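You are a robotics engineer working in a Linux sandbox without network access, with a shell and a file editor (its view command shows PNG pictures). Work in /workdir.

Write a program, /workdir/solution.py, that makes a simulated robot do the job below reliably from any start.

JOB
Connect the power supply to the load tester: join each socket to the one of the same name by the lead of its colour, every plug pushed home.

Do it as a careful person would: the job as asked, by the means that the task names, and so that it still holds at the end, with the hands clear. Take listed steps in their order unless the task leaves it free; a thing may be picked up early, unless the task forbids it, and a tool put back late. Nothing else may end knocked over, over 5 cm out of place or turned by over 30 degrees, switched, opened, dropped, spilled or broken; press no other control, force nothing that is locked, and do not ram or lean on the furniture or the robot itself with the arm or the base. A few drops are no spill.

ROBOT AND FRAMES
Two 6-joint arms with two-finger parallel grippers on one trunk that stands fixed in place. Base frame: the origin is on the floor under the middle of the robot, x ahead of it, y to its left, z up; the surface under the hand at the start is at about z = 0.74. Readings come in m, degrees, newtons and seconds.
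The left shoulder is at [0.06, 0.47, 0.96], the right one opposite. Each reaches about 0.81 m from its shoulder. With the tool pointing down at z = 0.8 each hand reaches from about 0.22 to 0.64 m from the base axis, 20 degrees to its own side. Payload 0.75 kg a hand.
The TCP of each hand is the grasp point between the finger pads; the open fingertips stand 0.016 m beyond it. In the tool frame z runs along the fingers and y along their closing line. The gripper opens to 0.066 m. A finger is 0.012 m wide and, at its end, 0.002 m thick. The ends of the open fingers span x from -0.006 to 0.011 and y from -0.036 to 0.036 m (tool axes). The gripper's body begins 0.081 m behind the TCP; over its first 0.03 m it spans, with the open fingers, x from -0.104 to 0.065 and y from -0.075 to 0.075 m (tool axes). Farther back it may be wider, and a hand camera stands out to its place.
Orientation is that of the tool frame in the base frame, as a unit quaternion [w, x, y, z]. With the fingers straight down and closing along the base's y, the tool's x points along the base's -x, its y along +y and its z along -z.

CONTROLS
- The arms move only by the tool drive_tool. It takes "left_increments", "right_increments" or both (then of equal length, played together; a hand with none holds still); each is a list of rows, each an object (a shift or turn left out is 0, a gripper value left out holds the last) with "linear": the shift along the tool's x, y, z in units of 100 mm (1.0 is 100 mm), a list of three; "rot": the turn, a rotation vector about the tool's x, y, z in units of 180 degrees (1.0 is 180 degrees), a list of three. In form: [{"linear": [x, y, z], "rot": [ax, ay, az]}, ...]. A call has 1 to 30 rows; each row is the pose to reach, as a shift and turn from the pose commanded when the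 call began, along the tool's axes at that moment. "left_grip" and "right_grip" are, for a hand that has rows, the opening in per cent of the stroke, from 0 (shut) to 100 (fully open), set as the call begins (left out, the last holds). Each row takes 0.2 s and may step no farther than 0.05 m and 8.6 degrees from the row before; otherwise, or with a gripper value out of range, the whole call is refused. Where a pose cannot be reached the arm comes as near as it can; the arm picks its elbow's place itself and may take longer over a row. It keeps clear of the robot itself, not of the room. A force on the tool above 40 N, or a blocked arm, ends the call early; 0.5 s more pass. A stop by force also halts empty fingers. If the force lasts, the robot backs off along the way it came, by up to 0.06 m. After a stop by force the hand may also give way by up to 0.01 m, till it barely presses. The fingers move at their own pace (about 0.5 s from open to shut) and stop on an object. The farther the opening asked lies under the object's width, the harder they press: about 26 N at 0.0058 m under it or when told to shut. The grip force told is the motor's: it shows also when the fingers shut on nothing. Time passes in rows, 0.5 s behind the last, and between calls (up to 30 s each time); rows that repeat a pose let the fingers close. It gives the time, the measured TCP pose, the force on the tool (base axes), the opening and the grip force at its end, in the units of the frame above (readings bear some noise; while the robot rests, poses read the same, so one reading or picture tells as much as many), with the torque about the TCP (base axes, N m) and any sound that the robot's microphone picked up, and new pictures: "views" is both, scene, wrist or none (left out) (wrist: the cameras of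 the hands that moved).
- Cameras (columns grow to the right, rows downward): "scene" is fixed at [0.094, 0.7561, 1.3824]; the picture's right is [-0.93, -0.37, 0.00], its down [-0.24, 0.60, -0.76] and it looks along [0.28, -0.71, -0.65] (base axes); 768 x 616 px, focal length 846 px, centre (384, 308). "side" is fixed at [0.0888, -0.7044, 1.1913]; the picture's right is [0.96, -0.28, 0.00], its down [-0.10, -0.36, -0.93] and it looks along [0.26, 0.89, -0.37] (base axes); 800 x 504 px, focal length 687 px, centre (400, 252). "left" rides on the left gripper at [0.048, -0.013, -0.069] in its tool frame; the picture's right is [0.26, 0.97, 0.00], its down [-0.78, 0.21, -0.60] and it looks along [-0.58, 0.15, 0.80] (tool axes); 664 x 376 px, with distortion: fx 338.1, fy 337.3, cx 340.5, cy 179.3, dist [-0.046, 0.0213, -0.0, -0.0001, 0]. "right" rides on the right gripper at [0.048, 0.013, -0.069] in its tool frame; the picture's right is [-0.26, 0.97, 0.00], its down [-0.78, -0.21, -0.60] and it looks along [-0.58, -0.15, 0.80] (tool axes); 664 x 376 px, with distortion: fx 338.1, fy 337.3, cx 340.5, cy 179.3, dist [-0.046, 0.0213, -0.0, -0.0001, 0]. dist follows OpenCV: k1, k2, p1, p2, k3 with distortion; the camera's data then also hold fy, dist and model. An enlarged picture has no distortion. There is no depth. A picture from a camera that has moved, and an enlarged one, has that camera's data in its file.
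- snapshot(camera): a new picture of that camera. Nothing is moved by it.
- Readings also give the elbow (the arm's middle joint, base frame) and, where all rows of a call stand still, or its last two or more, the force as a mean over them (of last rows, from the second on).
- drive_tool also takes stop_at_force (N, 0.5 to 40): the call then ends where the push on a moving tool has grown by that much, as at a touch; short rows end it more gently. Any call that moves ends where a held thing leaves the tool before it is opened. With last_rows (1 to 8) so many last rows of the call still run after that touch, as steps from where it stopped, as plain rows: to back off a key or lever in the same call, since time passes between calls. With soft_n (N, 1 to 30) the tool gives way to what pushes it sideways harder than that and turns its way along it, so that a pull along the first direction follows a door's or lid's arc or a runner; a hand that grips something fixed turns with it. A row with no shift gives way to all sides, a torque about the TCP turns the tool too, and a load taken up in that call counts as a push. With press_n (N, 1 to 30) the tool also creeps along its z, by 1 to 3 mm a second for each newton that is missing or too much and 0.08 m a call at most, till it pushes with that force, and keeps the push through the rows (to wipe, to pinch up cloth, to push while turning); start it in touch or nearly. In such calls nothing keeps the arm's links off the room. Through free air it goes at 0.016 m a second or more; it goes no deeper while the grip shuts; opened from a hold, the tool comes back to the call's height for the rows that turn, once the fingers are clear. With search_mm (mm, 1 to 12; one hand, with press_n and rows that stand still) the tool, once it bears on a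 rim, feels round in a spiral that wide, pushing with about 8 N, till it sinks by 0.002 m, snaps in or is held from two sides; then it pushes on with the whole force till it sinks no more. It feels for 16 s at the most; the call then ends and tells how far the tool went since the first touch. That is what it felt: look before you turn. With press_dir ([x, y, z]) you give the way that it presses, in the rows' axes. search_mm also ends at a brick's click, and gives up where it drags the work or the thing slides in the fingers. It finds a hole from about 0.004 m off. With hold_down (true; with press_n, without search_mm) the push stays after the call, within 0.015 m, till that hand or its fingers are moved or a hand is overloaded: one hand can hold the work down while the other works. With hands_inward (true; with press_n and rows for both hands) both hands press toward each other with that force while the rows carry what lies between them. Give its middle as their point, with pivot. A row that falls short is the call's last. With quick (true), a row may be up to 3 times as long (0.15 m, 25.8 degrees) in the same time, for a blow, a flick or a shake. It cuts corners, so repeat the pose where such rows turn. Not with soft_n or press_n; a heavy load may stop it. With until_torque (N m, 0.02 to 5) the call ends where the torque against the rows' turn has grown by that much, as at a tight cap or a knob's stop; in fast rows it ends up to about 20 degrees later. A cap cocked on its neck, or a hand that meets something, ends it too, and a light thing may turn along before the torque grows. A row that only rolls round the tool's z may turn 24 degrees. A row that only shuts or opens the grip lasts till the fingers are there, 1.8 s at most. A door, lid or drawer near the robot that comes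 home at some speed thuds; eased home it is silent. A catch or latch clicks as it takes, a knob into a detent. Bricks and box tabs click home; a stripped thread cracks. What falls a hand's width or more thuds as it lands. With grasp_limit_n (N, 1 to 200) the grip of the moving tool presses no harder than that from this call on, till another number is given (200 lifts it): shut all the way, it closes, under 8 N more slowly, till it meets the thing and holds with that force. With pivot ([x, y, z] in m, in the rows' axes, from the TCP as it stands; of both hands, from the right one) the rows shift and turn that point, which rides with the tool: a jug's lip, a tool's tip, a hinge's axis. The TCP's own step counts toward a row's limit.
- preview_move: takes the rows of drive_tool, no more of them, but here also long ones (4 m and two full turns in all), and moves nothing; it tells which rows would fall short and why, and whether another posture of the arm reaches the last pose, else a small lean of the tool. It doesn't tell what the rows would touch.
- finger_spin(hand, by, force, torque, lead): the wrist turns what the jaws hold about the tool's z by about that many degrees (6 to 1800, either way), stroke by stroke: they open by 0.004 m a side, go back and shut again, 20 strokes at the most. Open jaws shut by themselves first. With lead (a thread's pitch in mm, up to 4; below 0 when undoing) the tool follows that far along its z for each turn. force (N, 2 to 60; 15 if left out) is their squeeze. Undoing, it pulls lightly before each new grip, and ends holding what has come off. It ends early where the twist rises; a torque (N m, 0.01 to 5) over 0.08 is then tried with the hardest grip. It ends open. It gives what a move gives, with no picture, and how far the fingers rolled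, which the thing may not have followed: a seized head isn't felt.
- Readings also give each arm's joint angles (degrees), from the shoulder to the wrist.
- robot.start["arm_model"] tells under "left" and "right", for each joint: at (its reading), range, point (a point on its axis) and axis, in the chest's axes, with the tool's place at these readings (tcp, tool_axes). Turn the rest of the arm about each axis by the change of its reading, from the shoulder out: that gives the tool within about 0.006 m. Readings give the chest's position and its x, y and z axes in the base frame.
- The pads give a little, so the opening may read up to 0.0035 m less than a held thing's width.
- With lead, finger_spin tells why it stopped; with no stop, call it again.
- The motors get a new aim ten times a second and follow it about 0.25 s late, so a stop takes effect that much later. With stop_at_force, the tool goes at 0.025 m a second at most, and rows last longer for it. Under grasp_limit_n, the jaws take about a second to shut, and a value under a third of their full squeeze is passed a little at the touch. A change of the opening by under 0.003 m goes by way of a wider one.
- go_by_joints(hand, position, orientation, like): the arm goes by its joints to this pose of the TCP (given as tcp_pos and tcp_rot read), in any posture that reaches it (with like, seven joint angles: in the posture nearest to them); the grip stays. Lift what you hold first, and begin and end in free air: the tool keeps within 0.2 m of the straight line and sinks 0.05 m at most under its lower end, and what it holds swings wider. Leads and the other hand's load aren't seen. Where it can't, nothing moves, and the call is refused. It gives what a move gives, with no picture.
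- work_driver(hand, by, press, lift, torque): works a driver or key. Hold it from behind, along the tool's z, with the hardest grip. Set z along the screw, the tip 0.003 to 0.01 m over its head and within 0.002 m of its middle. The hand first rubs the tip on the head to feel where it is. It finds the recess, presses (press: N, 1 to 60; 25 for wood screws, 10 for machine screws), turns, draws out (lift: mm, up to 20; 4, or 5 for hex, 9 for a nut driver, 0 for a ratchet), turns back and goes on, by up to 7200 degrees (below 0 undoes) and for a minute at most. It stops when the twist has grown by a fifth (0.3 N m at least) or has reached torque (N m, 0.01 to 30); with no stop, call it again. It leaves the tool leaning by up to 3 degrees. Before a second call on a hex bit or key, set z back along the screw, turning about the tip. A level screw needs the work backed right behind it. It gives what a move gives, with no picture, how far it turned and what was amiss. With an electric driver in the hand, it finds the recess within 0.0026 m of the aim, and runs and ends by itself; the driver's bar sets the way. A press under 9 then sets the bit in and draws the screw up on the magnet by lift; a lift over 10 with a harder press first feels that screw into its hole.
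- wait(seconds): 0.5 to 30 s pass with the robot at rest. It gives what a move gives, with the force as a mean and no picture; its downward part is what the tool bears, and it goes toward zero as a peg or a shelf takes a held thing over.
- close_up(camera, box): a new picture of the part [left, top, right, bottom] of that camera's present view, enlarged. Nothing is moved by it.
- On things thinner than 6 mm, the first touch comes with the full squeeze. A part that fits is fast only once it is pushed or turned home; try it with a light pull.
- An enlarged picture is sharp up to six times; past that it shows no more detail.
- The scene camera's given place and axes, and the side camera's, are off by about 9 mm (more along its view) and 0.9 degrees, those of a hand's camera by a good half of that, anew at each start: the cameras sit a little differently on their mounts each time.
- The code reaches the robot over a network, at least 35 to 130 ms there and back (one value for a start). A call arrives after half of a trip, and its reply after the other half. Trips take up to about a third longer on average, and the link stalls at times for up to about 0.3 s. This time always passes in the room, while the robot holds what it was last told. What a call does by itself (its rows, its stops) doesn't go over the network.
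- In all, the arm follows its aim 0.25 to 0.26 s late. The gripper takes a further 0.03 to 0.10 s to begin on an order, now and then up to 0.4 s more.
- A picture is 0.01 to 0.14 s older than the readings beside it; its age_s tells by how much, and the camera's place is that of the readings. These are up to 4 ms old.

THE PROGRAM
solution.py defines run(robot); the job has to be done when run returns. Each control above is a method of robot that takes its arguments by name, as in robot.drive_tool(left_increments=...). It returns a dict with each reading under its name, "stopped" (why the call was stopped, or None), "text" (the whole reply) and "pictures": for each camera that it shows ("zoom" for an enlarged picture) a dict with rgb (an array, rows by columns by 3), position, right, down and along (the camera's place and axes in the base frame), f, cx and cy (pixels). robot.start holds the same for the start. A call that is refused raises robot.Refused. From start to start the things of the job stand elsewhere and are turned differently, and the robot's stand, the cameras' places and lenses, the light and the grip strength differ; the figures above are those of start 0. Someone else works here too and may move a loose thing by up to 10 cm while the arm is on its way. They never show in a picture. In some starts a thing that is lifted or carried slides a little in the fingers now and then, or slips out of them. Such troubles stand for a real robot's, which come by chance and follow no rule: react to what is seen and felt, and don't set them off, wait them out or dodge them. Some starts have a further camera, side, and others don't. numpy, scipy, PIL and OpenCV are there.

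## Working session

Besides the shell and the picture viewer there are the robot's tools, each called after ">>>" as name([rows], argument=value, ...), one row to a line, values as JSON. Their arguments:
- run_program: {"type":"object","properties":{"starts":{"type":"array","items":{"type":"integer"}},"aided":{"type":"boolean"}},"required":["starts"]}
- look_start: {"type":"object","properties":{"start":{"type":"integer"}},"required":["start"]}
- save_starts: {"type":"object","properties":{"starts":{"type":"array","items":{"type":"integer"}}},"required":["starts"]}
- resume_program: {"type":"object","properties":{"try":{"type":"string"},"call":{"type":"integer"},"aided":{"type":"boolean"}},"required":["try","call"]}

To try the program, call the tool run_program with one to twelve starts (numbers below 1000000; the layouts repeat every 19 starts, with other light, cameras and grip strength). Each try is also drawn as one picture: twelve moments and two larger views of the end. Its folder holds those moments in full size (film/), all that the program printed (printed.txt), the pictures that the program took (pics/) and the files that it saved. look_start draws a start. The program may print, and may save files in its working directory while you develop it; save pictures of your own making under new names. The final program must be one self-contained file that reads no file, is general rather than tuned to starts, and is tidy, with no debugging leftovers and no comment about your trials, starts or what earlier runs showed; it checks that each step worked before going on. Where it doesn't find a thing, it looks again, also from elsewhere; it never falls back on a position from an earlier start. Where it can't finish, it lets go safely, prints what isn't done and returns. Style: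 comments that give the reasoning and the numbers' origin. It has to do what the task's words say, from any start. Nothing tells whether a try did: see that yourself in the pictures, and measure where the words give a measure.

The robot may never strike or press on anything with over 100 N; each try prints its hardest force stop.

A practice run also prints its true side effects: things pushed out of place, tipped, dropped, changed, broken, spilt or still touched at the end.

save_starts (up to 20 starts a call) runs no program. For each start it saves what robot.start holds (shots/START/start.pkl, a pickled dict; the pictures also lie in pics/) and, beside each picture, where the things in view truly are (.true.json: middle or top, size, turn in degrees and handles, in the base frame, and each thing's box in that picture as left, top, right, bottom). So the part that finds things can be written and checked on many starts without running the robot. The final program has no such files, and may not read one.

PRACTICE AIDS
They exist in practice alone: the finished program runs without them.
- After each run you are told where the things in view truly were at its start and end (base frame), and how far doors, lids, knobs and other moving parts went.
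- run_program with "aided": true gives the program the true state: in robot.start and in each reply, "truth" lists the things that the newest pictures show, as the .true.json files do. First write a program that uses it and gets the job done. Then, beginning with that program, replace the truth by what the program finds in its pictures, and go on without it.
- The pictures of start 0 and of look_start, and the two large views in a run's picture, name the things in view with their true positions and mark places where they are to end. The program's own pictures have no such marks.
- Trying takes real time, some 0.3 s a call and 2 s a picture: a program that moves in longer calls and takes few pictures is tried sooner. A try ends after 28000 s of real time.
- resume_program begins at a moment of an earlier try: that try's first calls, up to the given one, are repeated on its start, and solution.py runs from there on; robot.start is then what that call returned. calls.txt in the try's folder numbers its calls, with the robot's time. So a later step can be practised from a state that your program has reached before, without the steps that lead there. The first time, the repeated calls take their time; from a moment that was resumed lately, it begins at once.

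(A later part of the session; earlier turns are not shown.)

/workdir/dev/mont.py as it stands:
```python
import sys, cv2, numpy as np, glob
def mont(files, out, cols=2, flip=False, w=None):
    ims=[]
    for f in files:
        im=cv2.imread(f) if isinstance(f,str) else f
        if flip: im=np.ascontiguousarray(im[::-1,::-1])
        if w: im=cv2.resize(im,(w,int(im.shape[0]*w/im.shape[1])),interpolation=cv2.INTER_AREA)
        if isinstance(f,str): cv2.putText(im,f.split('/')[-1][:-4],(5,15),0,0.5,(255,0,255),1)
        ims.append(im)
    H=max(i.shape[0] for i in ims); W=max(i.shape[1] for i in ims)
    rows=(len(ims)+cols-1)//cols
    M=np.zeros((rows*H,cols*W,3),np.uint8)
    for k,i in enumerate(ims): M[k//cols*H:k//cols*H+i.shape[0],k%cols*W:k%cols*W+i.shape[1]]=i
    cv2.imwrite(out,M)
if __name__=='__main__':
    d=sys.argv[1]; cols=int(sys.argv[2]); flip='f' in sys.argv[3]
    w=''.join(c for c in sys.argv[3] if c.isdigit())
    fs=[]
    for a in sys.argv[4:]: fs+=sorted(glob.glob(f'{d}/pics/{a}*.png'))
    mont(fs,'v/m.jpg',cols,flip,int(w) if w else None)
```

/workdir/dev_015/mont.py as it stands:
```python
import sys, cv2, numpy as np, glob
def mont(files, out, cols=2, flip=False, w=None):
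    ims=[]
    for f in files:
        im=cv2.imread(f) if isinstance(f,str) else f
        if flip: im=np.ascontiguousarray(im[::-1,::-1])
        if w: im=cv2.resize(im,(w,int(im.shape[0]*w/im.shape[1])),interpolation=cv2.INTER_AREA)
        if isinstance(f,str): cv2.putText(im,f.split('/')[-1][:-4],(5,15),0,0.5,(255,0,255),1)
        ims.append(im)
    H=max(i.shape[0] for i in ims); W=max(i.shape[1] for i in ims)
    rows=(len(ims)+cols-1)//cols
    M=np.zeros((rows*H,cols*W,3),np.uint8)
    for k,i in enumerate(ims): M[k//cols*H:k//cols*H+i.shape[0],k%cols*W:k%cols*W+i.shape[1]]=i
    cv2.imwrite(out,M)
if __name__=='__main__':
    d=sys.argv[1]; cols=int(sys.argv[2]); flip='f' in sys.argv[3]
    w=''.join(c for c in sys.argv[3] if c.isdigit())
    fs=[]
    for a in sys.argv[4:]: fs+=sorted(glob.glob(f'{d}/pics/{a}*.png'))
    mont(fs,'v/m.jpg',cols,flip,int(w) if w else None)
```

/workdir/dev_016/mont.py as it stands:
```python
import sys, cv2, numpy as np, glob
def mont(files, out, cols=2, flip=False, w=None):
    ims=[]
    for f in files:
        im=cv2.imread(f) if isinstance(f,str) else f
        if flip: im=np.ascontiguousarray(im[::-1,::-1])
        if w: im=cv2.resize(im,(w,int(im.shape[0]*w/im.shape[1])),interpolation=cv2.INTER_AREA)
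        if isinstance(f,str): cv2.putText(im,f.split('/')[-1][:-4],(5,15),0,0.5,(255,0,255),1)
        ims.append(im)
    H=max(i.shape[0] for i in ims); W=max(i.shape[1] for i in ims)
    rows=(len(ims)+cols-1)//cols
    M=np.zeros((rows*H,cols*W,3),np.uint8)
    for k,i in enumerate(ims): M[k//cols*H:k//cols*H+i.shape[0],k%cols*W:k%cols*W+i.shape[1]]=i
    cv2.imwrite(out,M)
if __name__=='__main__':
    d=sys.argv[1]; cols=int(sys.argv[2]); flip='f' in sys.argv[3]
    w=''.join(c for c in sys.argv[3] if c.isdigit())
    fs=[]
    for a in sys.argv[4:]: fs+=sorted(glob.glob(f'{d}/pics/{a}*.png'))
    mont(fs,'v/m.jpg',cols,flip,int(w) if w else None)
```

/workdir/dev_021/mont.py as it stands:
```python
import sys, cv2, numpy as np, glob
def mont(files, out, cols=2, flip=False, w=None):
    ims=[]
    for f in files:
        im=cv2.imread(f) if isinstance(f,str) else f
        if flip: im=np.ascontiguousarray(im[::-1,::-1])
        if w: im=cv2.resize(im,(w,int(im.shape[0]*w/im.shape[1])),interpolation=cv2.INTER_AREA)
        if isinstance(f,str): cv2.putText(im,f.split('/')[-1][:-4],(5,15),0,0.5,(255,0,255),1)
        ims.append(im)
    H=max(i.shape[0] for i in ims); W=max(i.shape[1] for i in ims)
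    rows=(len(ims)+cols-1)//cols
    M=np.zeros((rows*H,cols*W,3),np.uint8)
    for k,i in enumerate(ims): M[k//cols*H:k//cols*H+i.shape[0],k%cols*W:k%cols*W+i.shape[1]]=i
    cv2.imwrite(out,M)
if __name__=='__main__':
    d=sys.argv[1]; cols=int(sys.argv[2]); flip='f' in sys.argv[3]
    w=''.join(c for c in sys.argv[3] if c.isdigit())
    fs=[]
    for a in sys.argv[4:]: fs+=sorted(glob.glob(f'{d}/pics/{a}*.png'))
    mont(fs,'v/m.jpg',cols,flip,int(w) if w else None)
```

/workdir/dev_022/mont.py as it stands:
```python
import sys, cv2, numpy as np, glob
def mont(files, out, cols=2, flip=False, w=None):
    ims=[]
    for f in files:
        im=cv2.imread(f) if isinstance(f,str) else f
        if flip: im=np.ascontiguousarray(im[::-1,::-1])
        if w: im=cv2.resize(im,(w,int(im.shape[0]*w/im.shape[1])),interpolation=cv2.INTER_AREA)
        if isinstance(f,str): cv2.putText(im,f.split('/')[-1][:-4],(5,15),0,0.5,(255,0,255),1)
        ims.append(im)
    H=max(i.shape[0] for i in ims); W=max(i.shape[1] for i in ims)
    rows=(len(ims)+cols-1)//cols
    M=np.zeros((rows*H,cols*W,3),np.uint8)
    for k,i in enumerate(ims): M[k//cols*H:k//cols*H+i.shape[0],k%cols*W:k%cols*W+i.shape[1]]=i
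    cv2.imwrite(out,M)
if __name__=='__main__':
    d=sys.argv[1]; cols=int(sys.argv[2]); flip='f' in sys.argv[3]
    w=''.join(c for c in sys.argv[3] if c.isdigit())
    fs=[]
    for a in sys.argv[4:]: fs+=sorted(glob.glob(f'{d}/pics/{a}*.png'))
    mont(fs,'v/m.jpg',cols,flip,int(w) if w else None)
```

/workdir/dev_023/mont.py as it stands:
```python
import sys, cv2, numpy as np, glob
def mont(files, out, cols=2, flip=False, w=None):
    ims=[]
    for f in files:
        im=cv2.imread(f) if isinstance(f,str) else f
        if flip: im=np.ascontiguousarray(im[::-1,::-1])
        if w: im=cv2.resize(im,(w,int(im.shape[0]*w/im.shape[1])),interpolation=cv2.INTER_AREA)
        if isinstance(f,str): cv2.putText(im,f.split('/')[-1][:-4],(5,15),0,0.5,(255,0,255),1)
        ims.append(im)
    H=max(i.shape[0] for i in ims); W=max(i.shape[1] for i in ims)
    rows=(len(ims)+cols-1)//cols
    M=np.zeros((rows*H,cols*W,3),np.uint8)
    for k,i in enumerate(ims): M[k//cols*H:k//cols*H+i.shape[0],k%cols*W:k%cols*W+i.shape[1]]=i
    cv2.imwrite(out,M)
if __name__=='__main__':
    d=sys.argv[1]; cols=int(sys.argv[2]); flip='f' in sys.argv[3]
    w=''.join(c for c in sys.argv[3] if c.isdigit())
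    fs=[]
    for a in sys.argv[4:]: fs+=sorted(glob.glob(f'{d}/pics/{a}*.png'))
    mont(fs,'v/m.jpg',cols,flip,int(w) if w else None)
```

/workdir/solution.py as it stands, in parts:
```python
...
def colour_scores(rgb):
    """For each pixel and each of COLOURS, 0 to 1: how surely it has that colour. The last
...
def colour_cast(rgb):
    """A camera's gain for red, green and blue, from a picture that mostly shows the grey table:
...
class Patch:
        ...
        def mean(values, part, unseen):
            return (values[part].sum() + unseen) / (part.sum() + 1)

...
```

View /workdir/v/a.jpg

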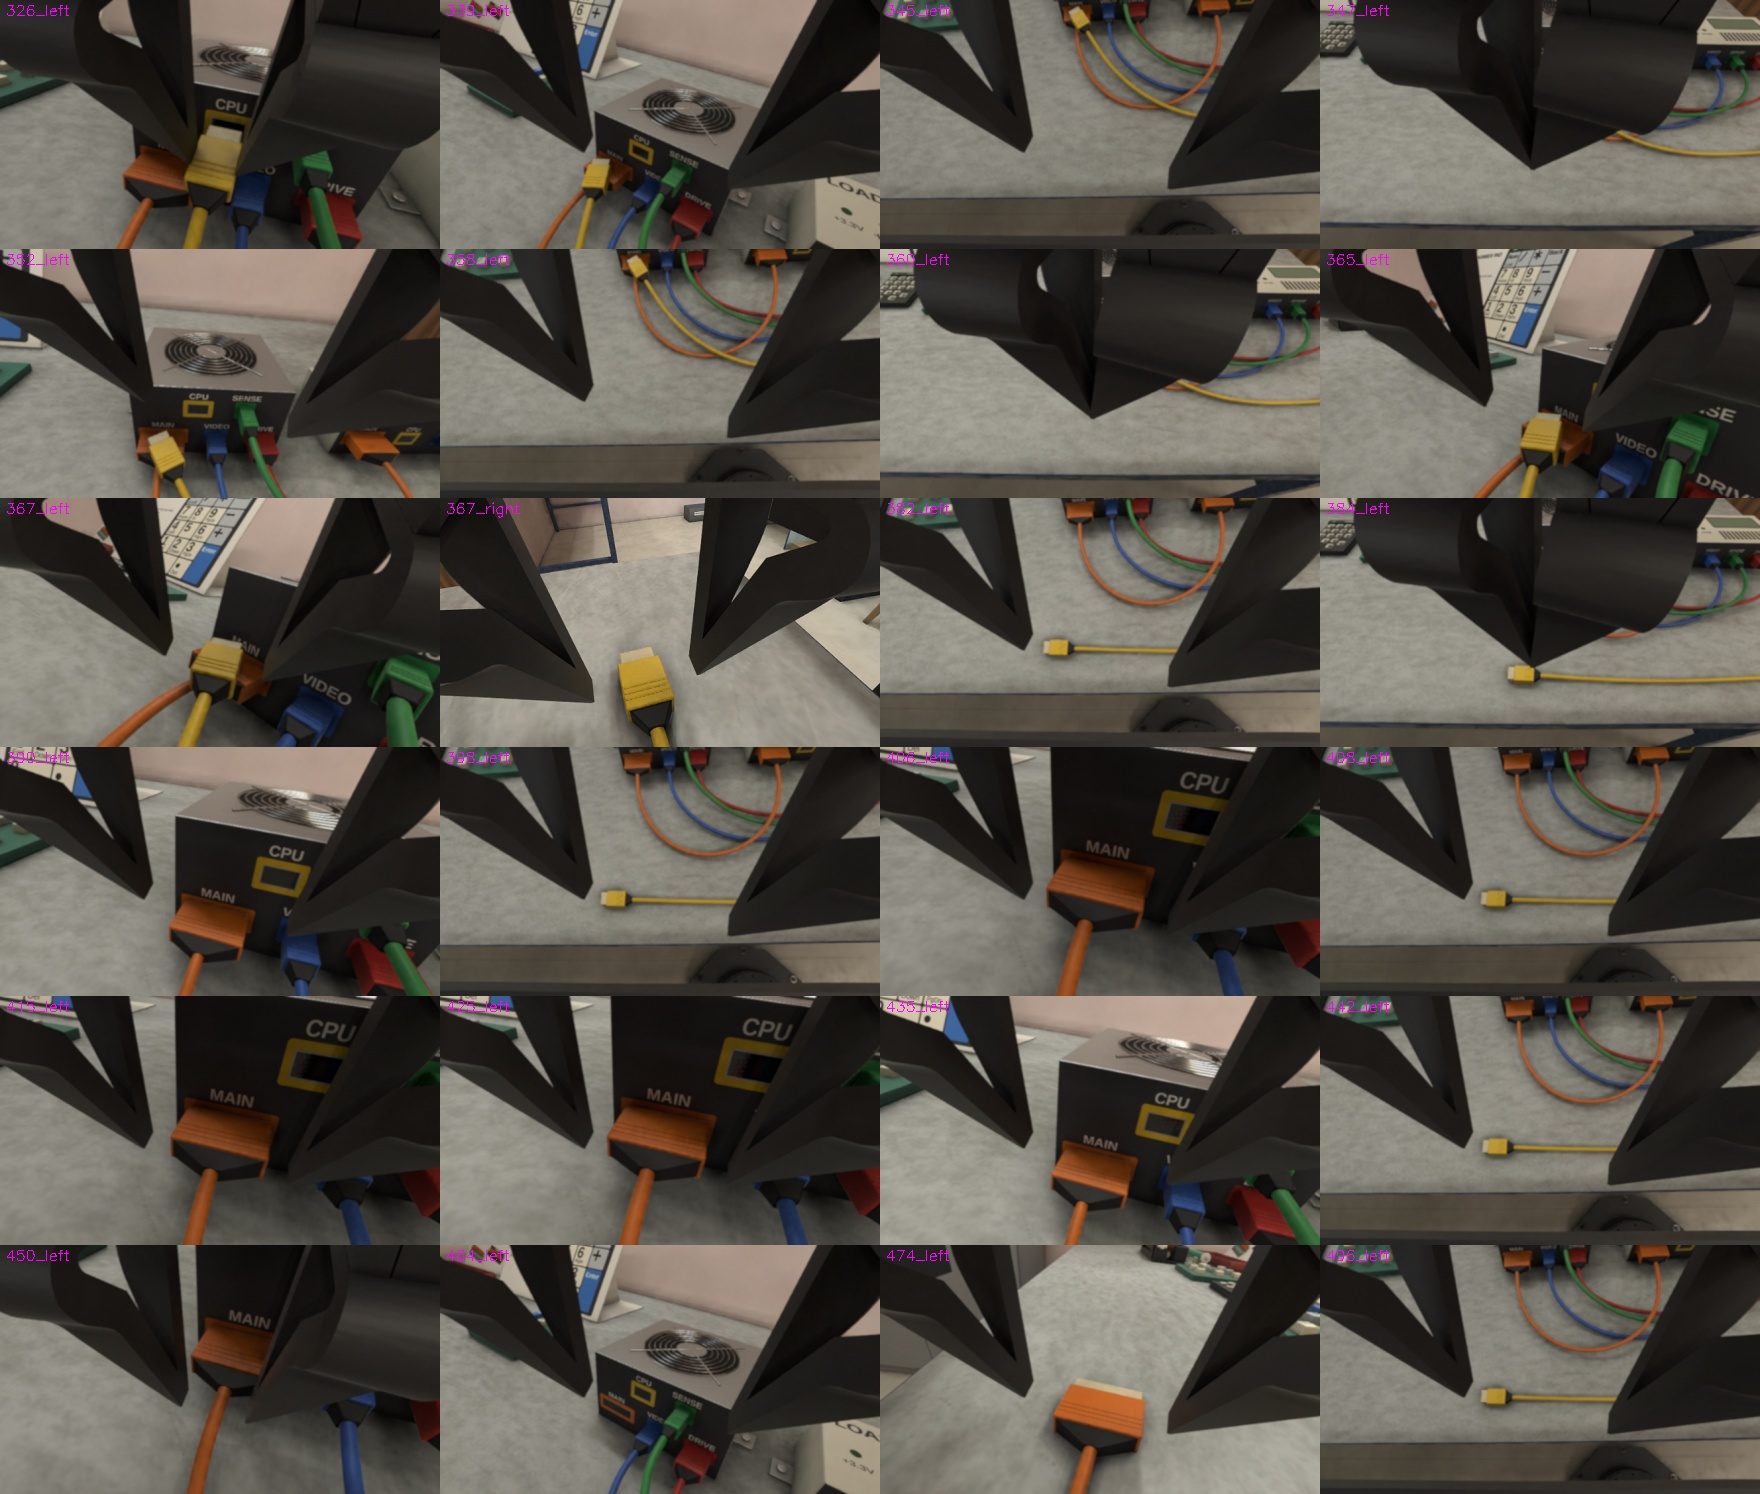

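```bash
cd /workdir; sed -n 176,248p dev/p2.py; sed -n 1,52p dev/p3.py; cat dev/ed.py dev/replay.py; grep -n '# dev$' dev/p8.py; for r in 1020 1007 1015 1019; do ls runs/033_start$r | grep cp_ | tr '\n' ' '; tail -1 runs/033_start$r/printed.txt | cut -c1-260; done; nproc
```

```text
# ---------------------------------------------------------------- pictures

def colour_scores(rgb):
    """For each pixel and each of COLOURS, 0 to 1: how surely it has that colour. The last
    score is darkness, as a logarithm, so that its steps don't depend on the exposure."""
    hsv = cv2.cvtColor(np.float32(rgb) / 255, cv2.COLOR_RGB2HSV)
    # The cream noses are saturated by up to a quarter, and in near black the hue is only grain.
    vivid = np.clip((hsv[..., 1] - 0.24) / 0.16, 0, 1) * np.clip((hsv[..., 1] * hsv[..., 2] - 0.04) / 0.04, 0, 1)
    scores = []
    for colour in COLOURS:
        hue, spread = HUES[colour]
        off = np.abs((hsv[..., 0] - hue + 180) % 360 - 180)
        scores.append(vivid * np.clip((spread - off) / 4 + 0.5, 0, 1))
    return np.stack(scores + [-np.log(np.clip(hsv[..., 2], 0.2, 0.6))], -1)


def colour_cast(rgb):
    """A camera's gain for red, green and blue, from a picture that mostly shows the grey table:
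    the middling tint of what is neither dark, nor blown out, nor more coloured than a cast can make it."""
    pixels = np.float32(rgb).reshape(-1, 3)
    high, low = pixels.max(1), pixels.min(1)
    grey = pixels[(high > 70) & (high < 250) & (low > 0.62 * high)]
    return np.median(grey / grey.mean(1, keepdims=True), 0) if len(grey) else np.ones(3)


def sample(image, uv):
    uv = np.float32(uv)
    return cv2.remap(image, uv[..., 0], uv[..., 1], cv2.INTER_LINEAR, borderMode=cv2.BORDER_REPLICATE)


class View:
    """A picture with its camera's lens. `screens` lists what is known to block the sight:
    (solid, the camera's pose in that solid's frame, margin in mm)."""

    def __init__(self, picture, cast):
        # All channels are cut off at one level, so that what was blown out stays white.
        self.rgb = np.float32(np.minimum(picture['rgb'] / cast, 255 / cast.max()))
        self.size = np.array(self.rgb.shape[1::-1])
        self.f = np.array([picture['f'], picture.get('fy', picture['f'])])
        # The centre is given from the picture's corner; pixels are counted by their middles.
        self.centre = np.array([picture['cx'], picture['cy']]) - 0.5
        self.k1, self.k2 = picture.get('dist', (0, 0))[:2]
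        axes = np.array([picture['right'], picture['down'], picture['along']]).T
        self.read = pose(picture['position'], Rotation.from_matrix(axes).as_matrix())
        self.screens = []
        self.arm = self.q = self.opening = None  # whose camera took it, at what joint angles and opening

    def fingers(self, margin):
        """The hand's own fingers, as screens."""
        return [(solid, self.arm.mount, margin) for solid in Fingers(self.opening, 75).solids]

    def project(self, X):
        xy = X[..., :2] / np.maximum(X[..., 2:], 1e-3)
        r2 = np.minimum((xy ** 2).sum(-1, keepdims=True), 3.0)
        return xy * (1 + self.k1 * r2 + self.k2 * r2 ** 2) * self.f + self.centre

    def rays(self, uv):
        bent = (np.asarray(uv, float) - self.centre) / self.f
        xy = bent
        for _ in range(4):
            r2 = (xy ** 2).sum(-1, keepdims=True)
            xy = bent / (1 + self.k1 * r2 + self.k2 * r2 ** 2)
        return unit(np.concatenate([xy, np.ones_like(xy[..., :1])], -1))

    def shows(self, X):
        """Which points, in the camera's axes, are in the picture and not hidden."""
        uv = self.project(X)
        seen = ((uv >= 3) & (uv <= self.size - 4)).all(-1) & (X[..., 2] > 0.01)
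        for solid, camera, margin in self.screens:
            seen &= solid.entry(camera[:3, 3], place(camera, X), margin) >= 1
        return seen



def plug_patches(view, camera, colour, level):
    """Patches of a lead's colour that are thicker than its cable, each as the point where
    the ray through its middle meets that level. The cable's radius is 3 mm and the thinnest
    plug's half width 6.5 mm; the threshold lies between them."""
    mask = np.uint8(colour_scores(view.rgb)[..., COLOURS.index(colour)] > 0.45)
    mask = cv2.morphologyEx(mask, cv2.MORPH_CLOSE, np.ones((3, 3), np.uint8))
    radius = cv2.distanceTransform(mask, cv2.DIST_L2, 5) - 0.5
    rows, columns = np.nonzero(radius > 2)
    rays = view.rays(np.c_[columns, rows])
    far = (level - camera[2, 3]) / np.minimum(rays @ camera[2, :3], -1e-3)
    thick = (radius[rows, columns] * far * rays[:, 2] ** 1.5 / view.f[0] > 4.4 * MM) & (far < 1.0)
    core = np.zeros_like(mask)
    core[rows[thick], columns[thick]] = 1
    labels = cv2.connectedComponents(core)[1][rows, columns]
    return [place(camera, (rays * far[:, None])[labels == k].mean(0)) for k in np.unique(labels[thick])]


class Patch:
    """The pixels about a place in a picture, to compare a plug's looks with."""

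    def __init__(self, view, middle, colour):
        across = unit(np.cross(middle, (0, 1, 0)))
        # Wide enough for a plug with its stub of cable, however it is turned.
        grid = np.stack(np.meshgrid(*[np.arange(-33, 34, 1.75) * MM] * 2), -1).reshape(-1, 2)
        points = middle + grid @ [across, np.cross(unit(middle), across)]
        self.points = points[view.shows(points)]
        rgb = sample(view.rgb, view.project(np.r_[self.points, [middle]])[None])
        self.tint = colour_scores(rgb)[0, :-1, colour]
        self.light = rgb[0, :-1].max(-1)

    def likeness(self, plug, T):
        """0 to 1: body and cable coloured, nothing of that colour round them, the boot
        darker than the nose."""
        back = inverse(T)
        points = place(back, self.points)
        entries = np.array([part.entry(back[:3, 3], points) for part in plug.parts])
        label = np.where(entries.min(0) < np.inf, entries.argmin(0), 4)
        body, stub, boot, nose = (label == k for k in range(4))

        def mean(values, part, unseen):
            return (values[part].sum() + unseen) / (part.sum() + 1)

        stray = self.tint[~(body | stub)].sum() / (body.sum() + 20)
        usual = mean(self.light, body, 100)
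        contrast = (mean(self.light, nose, 0.7 * usual) - mean(self.light, boot, 0.7 * usual)) / usual
        # The weights add up to 1 for a perfect plug. Only the contrast tells its front from its back.
        return (0.5 * (mean(self.tint, body, 0) - stray) + 0.2 * mean(self.tint, stub, 0.5)
                + 0.6 * np.clip(contrast, -0.5, 0.5))


def sub(f, a, b, n=1):
    s = open(f).read(); assert s.count(a) >= 1, (f, a); assert n != 1 or s.count(a) == 1, (f, a, s.count(a))
    open(f, 'w').write(s.replace(a, b))
def span(f, first, last, new):
    """replace from `first` up to (not including) `last` (None: the end)"""
    s = open(f).read(); assert s.count(first) == 1, (f, first, s.count(first)); i = s.index(first)
    j = len(s) if last is None else s.index(last, i + len(first))
    open(f, 'w').write(s[:i] + new + s[j:])
"""replay(run dir[, source]) runs a program against a try's recorded replies and returns its globals."""
import pickle, os, sys, json, cv2, numpy as np
class Over(BaseException): pass
class Replay:
    class Refused(Exception): pass
    def __init__(self, d, upto=None):
        self.d, self.calls, self.k, self.upto = d, pickle.load(open(d + '/calls.pkl', 'rb')), 0, upto
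        import glob
        self.files = {}
        for cam in ('left', 'right', 'scene', 'side', 'zoom'):
            fs = sorted(glob.glob(f'{d}/pics/*_{cam}.png'), key=lambda f: int(os.path.basename(f).split('_')[0]))
            ks = [k for k, c in enumerate(self.calls) if isinstance(c[2], dict) and cam in c[2]['pictures']]
            self.files.update({(k, cam): f for k, f in zip(ks[::-1], fs[::-1])})
        self.start = self.full(0)
    def full(self, k):
        r = dict(self.calls[k][2]); r['pictures'] = {n: dict(p) for n, p in r['pictures'].items()}
        for n, p in r['pictures'].items():
            im = cv2.imread(self.files[k, n]) if (k, n) in self.files else None
            p['rgb'] = im[..., ::-1].copy() if im is not None else np.zeros((376, 664, 3), np.uint8)
        return r
    def __getattr__(self, name):
        def call(**kw):
            self.k += 1
            if self.k >= len(self.calls) or (self.upto and self.k > self.upto): raise Over
            if self.calls[self.k][0] != name: print('DIVERGED at', self.k, name, self.calls[self.k][0]); raise Over
            if isinstance(self.calls[self.k][2], str): raise self.Refused(self.calls[self.k][2])
            return self.full(self.k)
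        return call
def replay(d, src=None, upto=None, hook=None):
    G = {'__name__': 'sol', 'REPLAY': True}
    exec(compile(open(src or d + '/solution.py').read(), 'sol', 'exec'), G)
    if hook: hook(G)
    R = Replay(d, upto)
    try: G['run'](R)
    except Over: pass
    return G
45:        note_survey(self, pile)  # dev
53:            print('UNTWIST', untwisting[0], option[0], option[2].end, [(a.colour, e, b.colour, k) for a, e, b, k in self.eyes.twists], file=LOG)  # dev
55:        note_plan(self, spot)  # dev
68:        print('TAKE', *[f"{h.arm.hand} {o[0]:.2f} {'plug' if h.station.on_plug else 'cable'} {h.station.plug[:3, 3] / MM} {h.stance}" for o, h in zip(options, holds)], file=LOG)  # dev
150:        print('GAPS', {f'{plug[0][0]}{plug[1]}': round(float(gap / MM), 1) for plug, gap in sorted(gaps.items())}, empty, file=LOG)  # dev
171:        print('RESEAT', plug, round(self.proud[plug] / MM, 1), cost, file=LOG)  # dev
242:            checkpoint(job)  # dev
246:            print('SETBACK', trouble if isinstance(trouble, Setback) else traceback.format_exc(), file=LOG); note_setback(job)  # dev
250:    note_end(job)  # dev
cp_000.pkl cp_034.pkl cp_052.pkl cp_070.pkl cp_091.pkl cp_131.pkl cp_172.pkl cp_214.pkl cp_234.pkl cp_258.pkl cp_280.pkl cp_298.pkl cp_318.pkl cp_340.pkl cp_358.pkl cp_379.pkl cp_399.pkl cp_418.pkl cp_436.pkl cp_454.pkl cp_473.pkl cp_491.pkl cp_509.pkl cp_529.pkl cp_549.pkl cp_566.pkl cp_570.pkl cp_573.pkl cp_576.pkl cp_579.pkl cp_582.pkl cp_585.pkl cp_588.pkl cp_591.pkl cp_594.pkl cp_597.pkl cp_600.pkl cp_603.pkl cp_606.pkl cp_609.pkl g>@19 b>@39 g>@56 y>@74 b@96 r@135 g@176 o>@218 o@238 DROPo1/2.2 !250 o>@264 o>@286 o>@304 o>@324 o>@346 o>@364 o>@385 o>@403 o>@422 o>@440 o>@458 o>@477 o>@495 o>@515 o>@535 o>@553 o@570 !570 o@573 !573 o@576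 !576 o@579 !579 o@582 !582 o@585 !585 o@588 !588 o
cp_000.pkl cp_035.pkl cp_053.pkl cp_070.pkl cp_087.pkl cp_125.pkl cp_164.pkl cp_204.pkl cp_220.pkl cp_251.pkl cp_267.pkl cp_295.pkl cp_322.pkl cp_340.pkl cp_362.pkl cp_373.pkl cp_384.pkl cp_402.pkl cp_426.pkl cp_435.pkl cp_461.pkl cp_481.pkl cp_499.pkl cp_518.pkl cp_537.pkl cp_555.pkl cp_573.pkl cp_591.pkl cp_608.pkl cp_626.pkl cp_647.pkl cp_664.pkl cp_684.pkl cp_702.pkl cp_720.pkl cp_726.pkl cp_731.pkl cp_736.pkl cp_741.pkl cp_746.pkl r>@21 b>@39 g>@57 y>@74 r@91 b@129 g@168 o>@208 o@224 o+@255 DROPo1/1.1 !265 o+@270 y@299 DROPy1/2.2 !314 y>@326 y>@346 y@368 !373 y@379 !384 y>@388 y@406 !420 g+@438 y>@465 y>@485 y>@503 y>@522 y>@541 y>@559 y>@577 y>@595 y>@612 y>@630 y>@651 y>@668 y>@688 y>
cp_000.pkl cp_036.pkl cp_104.pkl cp_107.pkl cp_124.pkl cp_164.pkl cp_207.pkl cp_240.pkl cp_259.pkl cp_289.pkl cp_314.pkl cp_332.pkl cp_351.pkl cp_377.pkl cp_408.pkl cp_425.pkl cp_444.pkl cp_462.pkl cp_482.pkl cp_488.pkl cp_516.pkl cp_525.pkl cp_534.pkl cp_543.pkl cp_554.pkl cp_574.pkl cp_583.pkl cp_592.pkl cp_601.pkl cp_620.pkl cp_663.pkl cp_702.pkl cp_706.pkl cp_709.pkl cp_712.pkl cp_717.pkl cp_720.pkl cp_723.pkl cp_726.pkl cp_729.pkl g>@21 b@42 y>@110 r@130 g@170 o@211 o+@244 DROPo1/1.2 !257 o+@262 y@293 DROPy1/2.2 !306 y>@318 y>@336 y@357 !371 y>@412 y>@429 y>@448 y>@466 g+@486 g+@491 y@520 !525 y@529 !534 y@538 !543 y@549 !554 y>@558 y@578 !583 y@587 !592 y@596 !601 y>@606 y@624 b+>@706 
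cp_000.pkl cp_035.pkl cp_054.pkl cp_072.pkl cp_111.pkl cp_150.pkl cp_190.pkl cp_220.pkl cp_238.pkl cp_265.pkl cp_298.pkl cp_318.pkl cp_346.pkl cp_353.pkl cp_364.pkl cp_377.pkl cp_395.pkl cp_404.pkl cp_413.pkl cp_422.pkl cp_431.pkl cp_443.pkl cp_464.pkl cp_486.pkl cp_517.pkl cp_524.pkl cp_531.pkl cp_538.pkl cp_545.pkl cp_564.pkl cp_571.pkl cp_578.pkl cp_585.pkl cp_592.pkl cp_599.pkl cp_618.pkl cp_625.pkl cp_632.pkl cp_639.pkl cp_646.pkl g>@20 r>@39 y>@58 r@76 b@115 g@154 o@194 o+@224 DROPo1/1.2 !236 o+@241 y@269 y+@302 DROPy1/1.2 !316 y+@321 b+>@358 !364 b+>@370 !377 b+>@385 !393 b+@401 !404 b+@410 !413 b+>@419 !422 b+@428 !431 b+>@437 !443 b+>@449 g+@490 b+@521 !524 b+@528 !531 b+@535 !538 b
2
```

```bash
cd /workdir; for r in 1007 1015 1019; do echo == $r; awk '/^#/{k=$1} /^GAPS|pop|^DROP|^SETBACK|^TAKE/{print k, $0}' runs/033_start$r/log.txt | awk '/DROP yellow/{p=1} p' | cut -c1-170 | head -24; done; echo; grep -h "^GAPS" runs/03[123]_*/log.txt | grep -v "set()" | wc -l
```

```text
== 1007
#312 DROP yellow 1 2
#314 SETBACK the right hand has no proper hold on the yellow lead
#326 TAKE left 0.36 cable [36.   0.   6.5] (6, 18, 0)
#346 TAKE left 0.00 plug [2. 0. 2.] (24, 0, 0)
#370 GAPS {'b0': 0.1, 'o0': 0.1} set()
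#370 TAKE left 0.00 plug [2. 0. 2.] (24, 0, 0) right 2.73 plug [2. 0. 2.] (35, 6, 0)
#373 SETBACK the yellow lead is not where it was
#381 GAPS {'b0': 0.2, 'o0': 0.2} set()
#381 TAKE left 0.25 plug [2. 0. 2.] (24, 0, 0) right 2.64 plug [2. 0. 2.] (35, 0, 0)
#384 SETBACK the yellow lead is not where it was
#388 TAKE left 1.00 plug [2. 0. 2.] (24, 0, 0)
#408 GAPS {'b0': 0.1, 'o0': 0.1} set()
#408 TAKE left 0.00 plug [2. 0. 2.] (24, 0, 0) right 4.57 plug [2. 0. 2.] (30, 6, 0)
#420 #420 t=1134.1 drive stopped: stopped in row 9 (right hand): the arm was blocked; the commanded pose is now the measured one heard: pop
#420 SETBACK stopped in row 9 (right hand): the arm was blocked; the commanded pose is now the measured one
#435 GAPS {'b0': 0.6, 'b1': 0.5, 'g0': 1.3, 'o0': 0.1, 'o1': 0.1, 'r0': 0.2, 'r1': 1.1} {('green', 1)}
#440 GAPS {'b0': 0.6, 'r0': 0.3} set()
#440 TAKE right 2.08 plug [2. 0. 2.] (24, 0, 0)
#465 TAKE left 0.00 plug [2. 0. 2.] (24, 0, 0) right 0.19 plug [2. 0. 2.] (12, 0, 180)
#485 TAKE left 0.00 plug [2. 0. 2.] (24, 0, 0) right 0.19 plug [2. 0. 2.] (12, 0, 180)
#503 TAKE left 0.00 plug [2. 0. 2.] (24, 0, 0) right 0.19 plug [2. 0. 2.] (12, 0, 180)
#522 TAKE left 0.00 plug [2. 0. 2.] (24, 0, 0) right 0.21 plug [2. 0. 2.] (12, 0, 180)
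#541 TAKE left 0.00 plug [2. 0. 2.] (24, 0, 0) right 0.19 plug [2. 0. 2.] (12, 0, 180)
#559 TAKE left 0.00 plug [2. 0. 2.] (24, 0, 0) right 0.19 plug [2. 0. 2.] (12, 0, 180)
== 1015
#304 DROP yellow 1 2
#306 SETBACK the right hand has no proper hold on the yellow lead
#318 TAKE left 0.00 plug [2. 0. 2.] (24, 0, 0)
#336 TAKE left 0.07 plug [2. 0. 2.] (24, 6, 0)
#359 GAPS {'b0': 0.1, 'o0': 0.2} set()
#359 TAKE left 0.01 plug [2. 0. 2.] (18, 0, 0) right 2.88 plug [2. 0. 2.] (30, 6, 0)
#371 SETBACK stopped in row 9 (right hand): the arm was blocked; the commanded pose is now the measured one
#373 #373 t=905.1 drive heard: pop
#387 GAPS {'b0': 0.1, 'b1': 1.0, 'g0': 0.3, 'o0': 0.1, 'o1': 0.5, 'r0': 2.6, 'r1': 3.0} {('green', 1)}
#412 TAKE left 0.00 plug [2. 0. 2.] (24, 0, 0) right 0.36 cable [56.   0.   6.5] (6, 0, 180)
#429 TAKE left 0.00 plug [2. 0. 2.] (24, 0, 0) right 0.07 plug [2. 0. 2.] (24, -6, 0)
#448 TAKE left 0.00 plug [2. 0. 2.] (24, 0, 0) right 0.04 plug [2. 0. 2.] (12, 0, 0)
#466 TAKE left 0.00 plug [2. 0. 2.] (24, 0, 0) right 0.04 plug [2. 0. 2.] (12, 0, 0)
#488 GAPS {'b0': 1.1, 'r0': 2.9} set()
#493 GAPS {'b0': 1.1, 'r0': 2.9} set()
#493 TAKE right 0.00 plug [2. 0. 2.] (24, 0, 0)
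#522 GAPS {'b0': 1.2, 'o0': 0.2} set()
#522 TAKE left 0.00 plug [2. 0. 2.] (24, 0, 0) right 2.57 plug [2. 0. 2.] (24, 0, 0)
#525 SETBACK the yellow lead is not where it was
#531 GAPS {'b0': 1.2, 'o0': 0.3} set()
#531 TAKE left 0.25 plug [2. 0. 2.] (24, 0, 0) right 2.82 plug [2. 0. 2.] (24, 0, 0)
#534 SETBACK the yellow lead is not where it was
#540 GAPS {'b0': 1.1, 'o0': 0.3} set()
#540 TAKE left 1.00 plug [2. 0. 2.] (24, 0, 0) right 3.60 plug [2. 0. 2.] (24, 0, 0)
== 1019
#314 DROP yellow 1 2
#316 SETBACK the left hand has no proper hold on the yellow lead
#323 GAPS {'b0': 0.1, 'o0': 0.1} set()
#323 TAKE left 2.59 plug [2. 0. 2.] (35, 0, 0)
#333 #333 t=810.2 drive heard: pop
#353 GAPS {'b0': 0.1, 'g0': 0.2, 'g1': 0.5, 'o0': 0.0, 'o1': 0.1, 'r0': 0.3, 'r1': 0.7, 'y0': 0.1, 'y1': 0.1} {('blue', 1)}
#358 TAKE right 5.93 cable [36.   0.   6.5] (6, 0, 0)
#364 SETBACK something holds the right hand back
#370 TAKE right 5.66 cable [36.   0.   6.5] (6, 0, 0)
#377 SETBACK stopped in row 4 (right hand): the held thing left the tool; the commanded pose is now the measured one
#385 TAKE right 3.58 cable [36.   0.   6.5] (6, 12, 0)
#393 SETBACK the right hand has no proper hold on the blue lead
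#401 TAKE right 0.53 plug [2. 0. 2.] (30, 6, 0)
#404 SETBACK the blue lead is not where it was
#410 TAKE right 2.75 plug [2. 0. 2.] (24, 0, 0)
#413 SETBACK the blue lead is not where it was
#419 TAKE left 3.00 plug [2. 0. 2.] (24, 0, 0)
#422 SETBACK the blue lead is not where it was
#428 TAKE right 3.50 plug [2. 0. 2.] (24, 0, 0)
#431 SETBACK the blue lead is not where it was
#437 TAKE right 6.51 cable [56.   0.   6.5] (6, 0, 0)
#443 SETBACK something holds the right hand back
#449 TAKE right 6.33 cable [56.   0.   6.5] (6, 0, 0)
#459 #459 t=1243.5 drive heard: pop

17
```

```bash
cd /workdir; cat > dev/t50.py <<'E'
# brightness inside empty sockets, and of noses, over the lights of the last run
import cv2, numpy as np, glob, sys
sys.path.insert(0,'.')
import solution as S
for d in sorted(glob.glob('runs/034_*')):
    vs=[]
    for f in sorted(glob.glob(d+'/pics/00[4-9]_*.png')):
        rgb=cv2.imread(f)[...,::-1]
        cast=S.colour_cast(cv2.imread(d+'/pics/000_'+f.split('_')[-1])[...,::-1])
        rgb=np.float32(np.minimum(rgb/cast,255/cast.max()))
        sc=S.colour_scores(rgb)
        for c in range(5):
            cs,h=cv2.findContours(np.uint8(sc[...,c]>0.5),cv2.RETR_CCOMP,cv2.CHAIN_APPROX_NONE)
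            for k,ct in enumerate(cs):
                if h[0][k][3]>=0 and 80<cv2.contourArea(ct) and cv2.contourArea(cs[h[0][k][3]])<4*cv2.contourArea(ct):
                    x,y=np.int32(ct[:,0].mean(0)); vs.append(rgb[y-1:y+2,x-3:x+4].max(-1).mean()/255)
    print(d[-4:],len(vs),np.percentile(vs,[5,50,95,100]).round(2))
E
python3 dev/t50.py; python3 - <<'E'
import cv2,numpy as np
im=cv2.imread('/workdir/runs/034_start4025/pics/352_left.png')[::-1,::-1]
print(im[280:290:2,238:248:2].max(-1))
E
python3 -c "
import sys; sys.path.insert(0,'dev')
from mont import mont
import glob
fs=sorted(glob.glob('runs/033_start1007/chart_*.jpg'))
fs=[f for f in fs if f[-7:-4] in ('438','465','485','503','522','688')]
mont(fs,'v/a.jpg',3)"; grep -E "^PLAN y>" runs/033_start1007/log.txt | tail -14 | head -5
```

```text
4009 34 [0.08 0.12 0.15 0.16]
4010 43 [0.08 0.13 0.14 0.17]
4012 40 [0.11 0.17 0.2  0.22]
4013 42 [0.08 0.13 0.21 0.28]
4015 45 [0.09 0.12 0.16 0.19]
4016 37 [0.1  0.13 0.21 0.3 ]
4018 41 [0.11 0.16 0.19 0.22]
4020 45 [0.1  0.13 0.19 0.23]
4021 40 [0.11 0.19 0.25 0.31]
4023 35 [0.1  0.14 0.17 0.21]
4025 30 [0.09 0.13 0.17 0.22]
4027 45 [0.09 0.15 0.2  0.3 ]
[[143 156 157 159 160]
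 [162 162 162 160 161]
 [165 166 167 166 164]
 [170 169 168 167 165]
 [169 168 167 166 166]]
PLAN y> 4.15 y> y [271. 289.]
PLAN y> 4.65 y> y [271. 289.]
PLAN y> 5.15 y> y [271. 289.]
PLAN y> 5.67 y> y [271. 289.]
PLAN y> 6.15 y> y [271. 289.]
```

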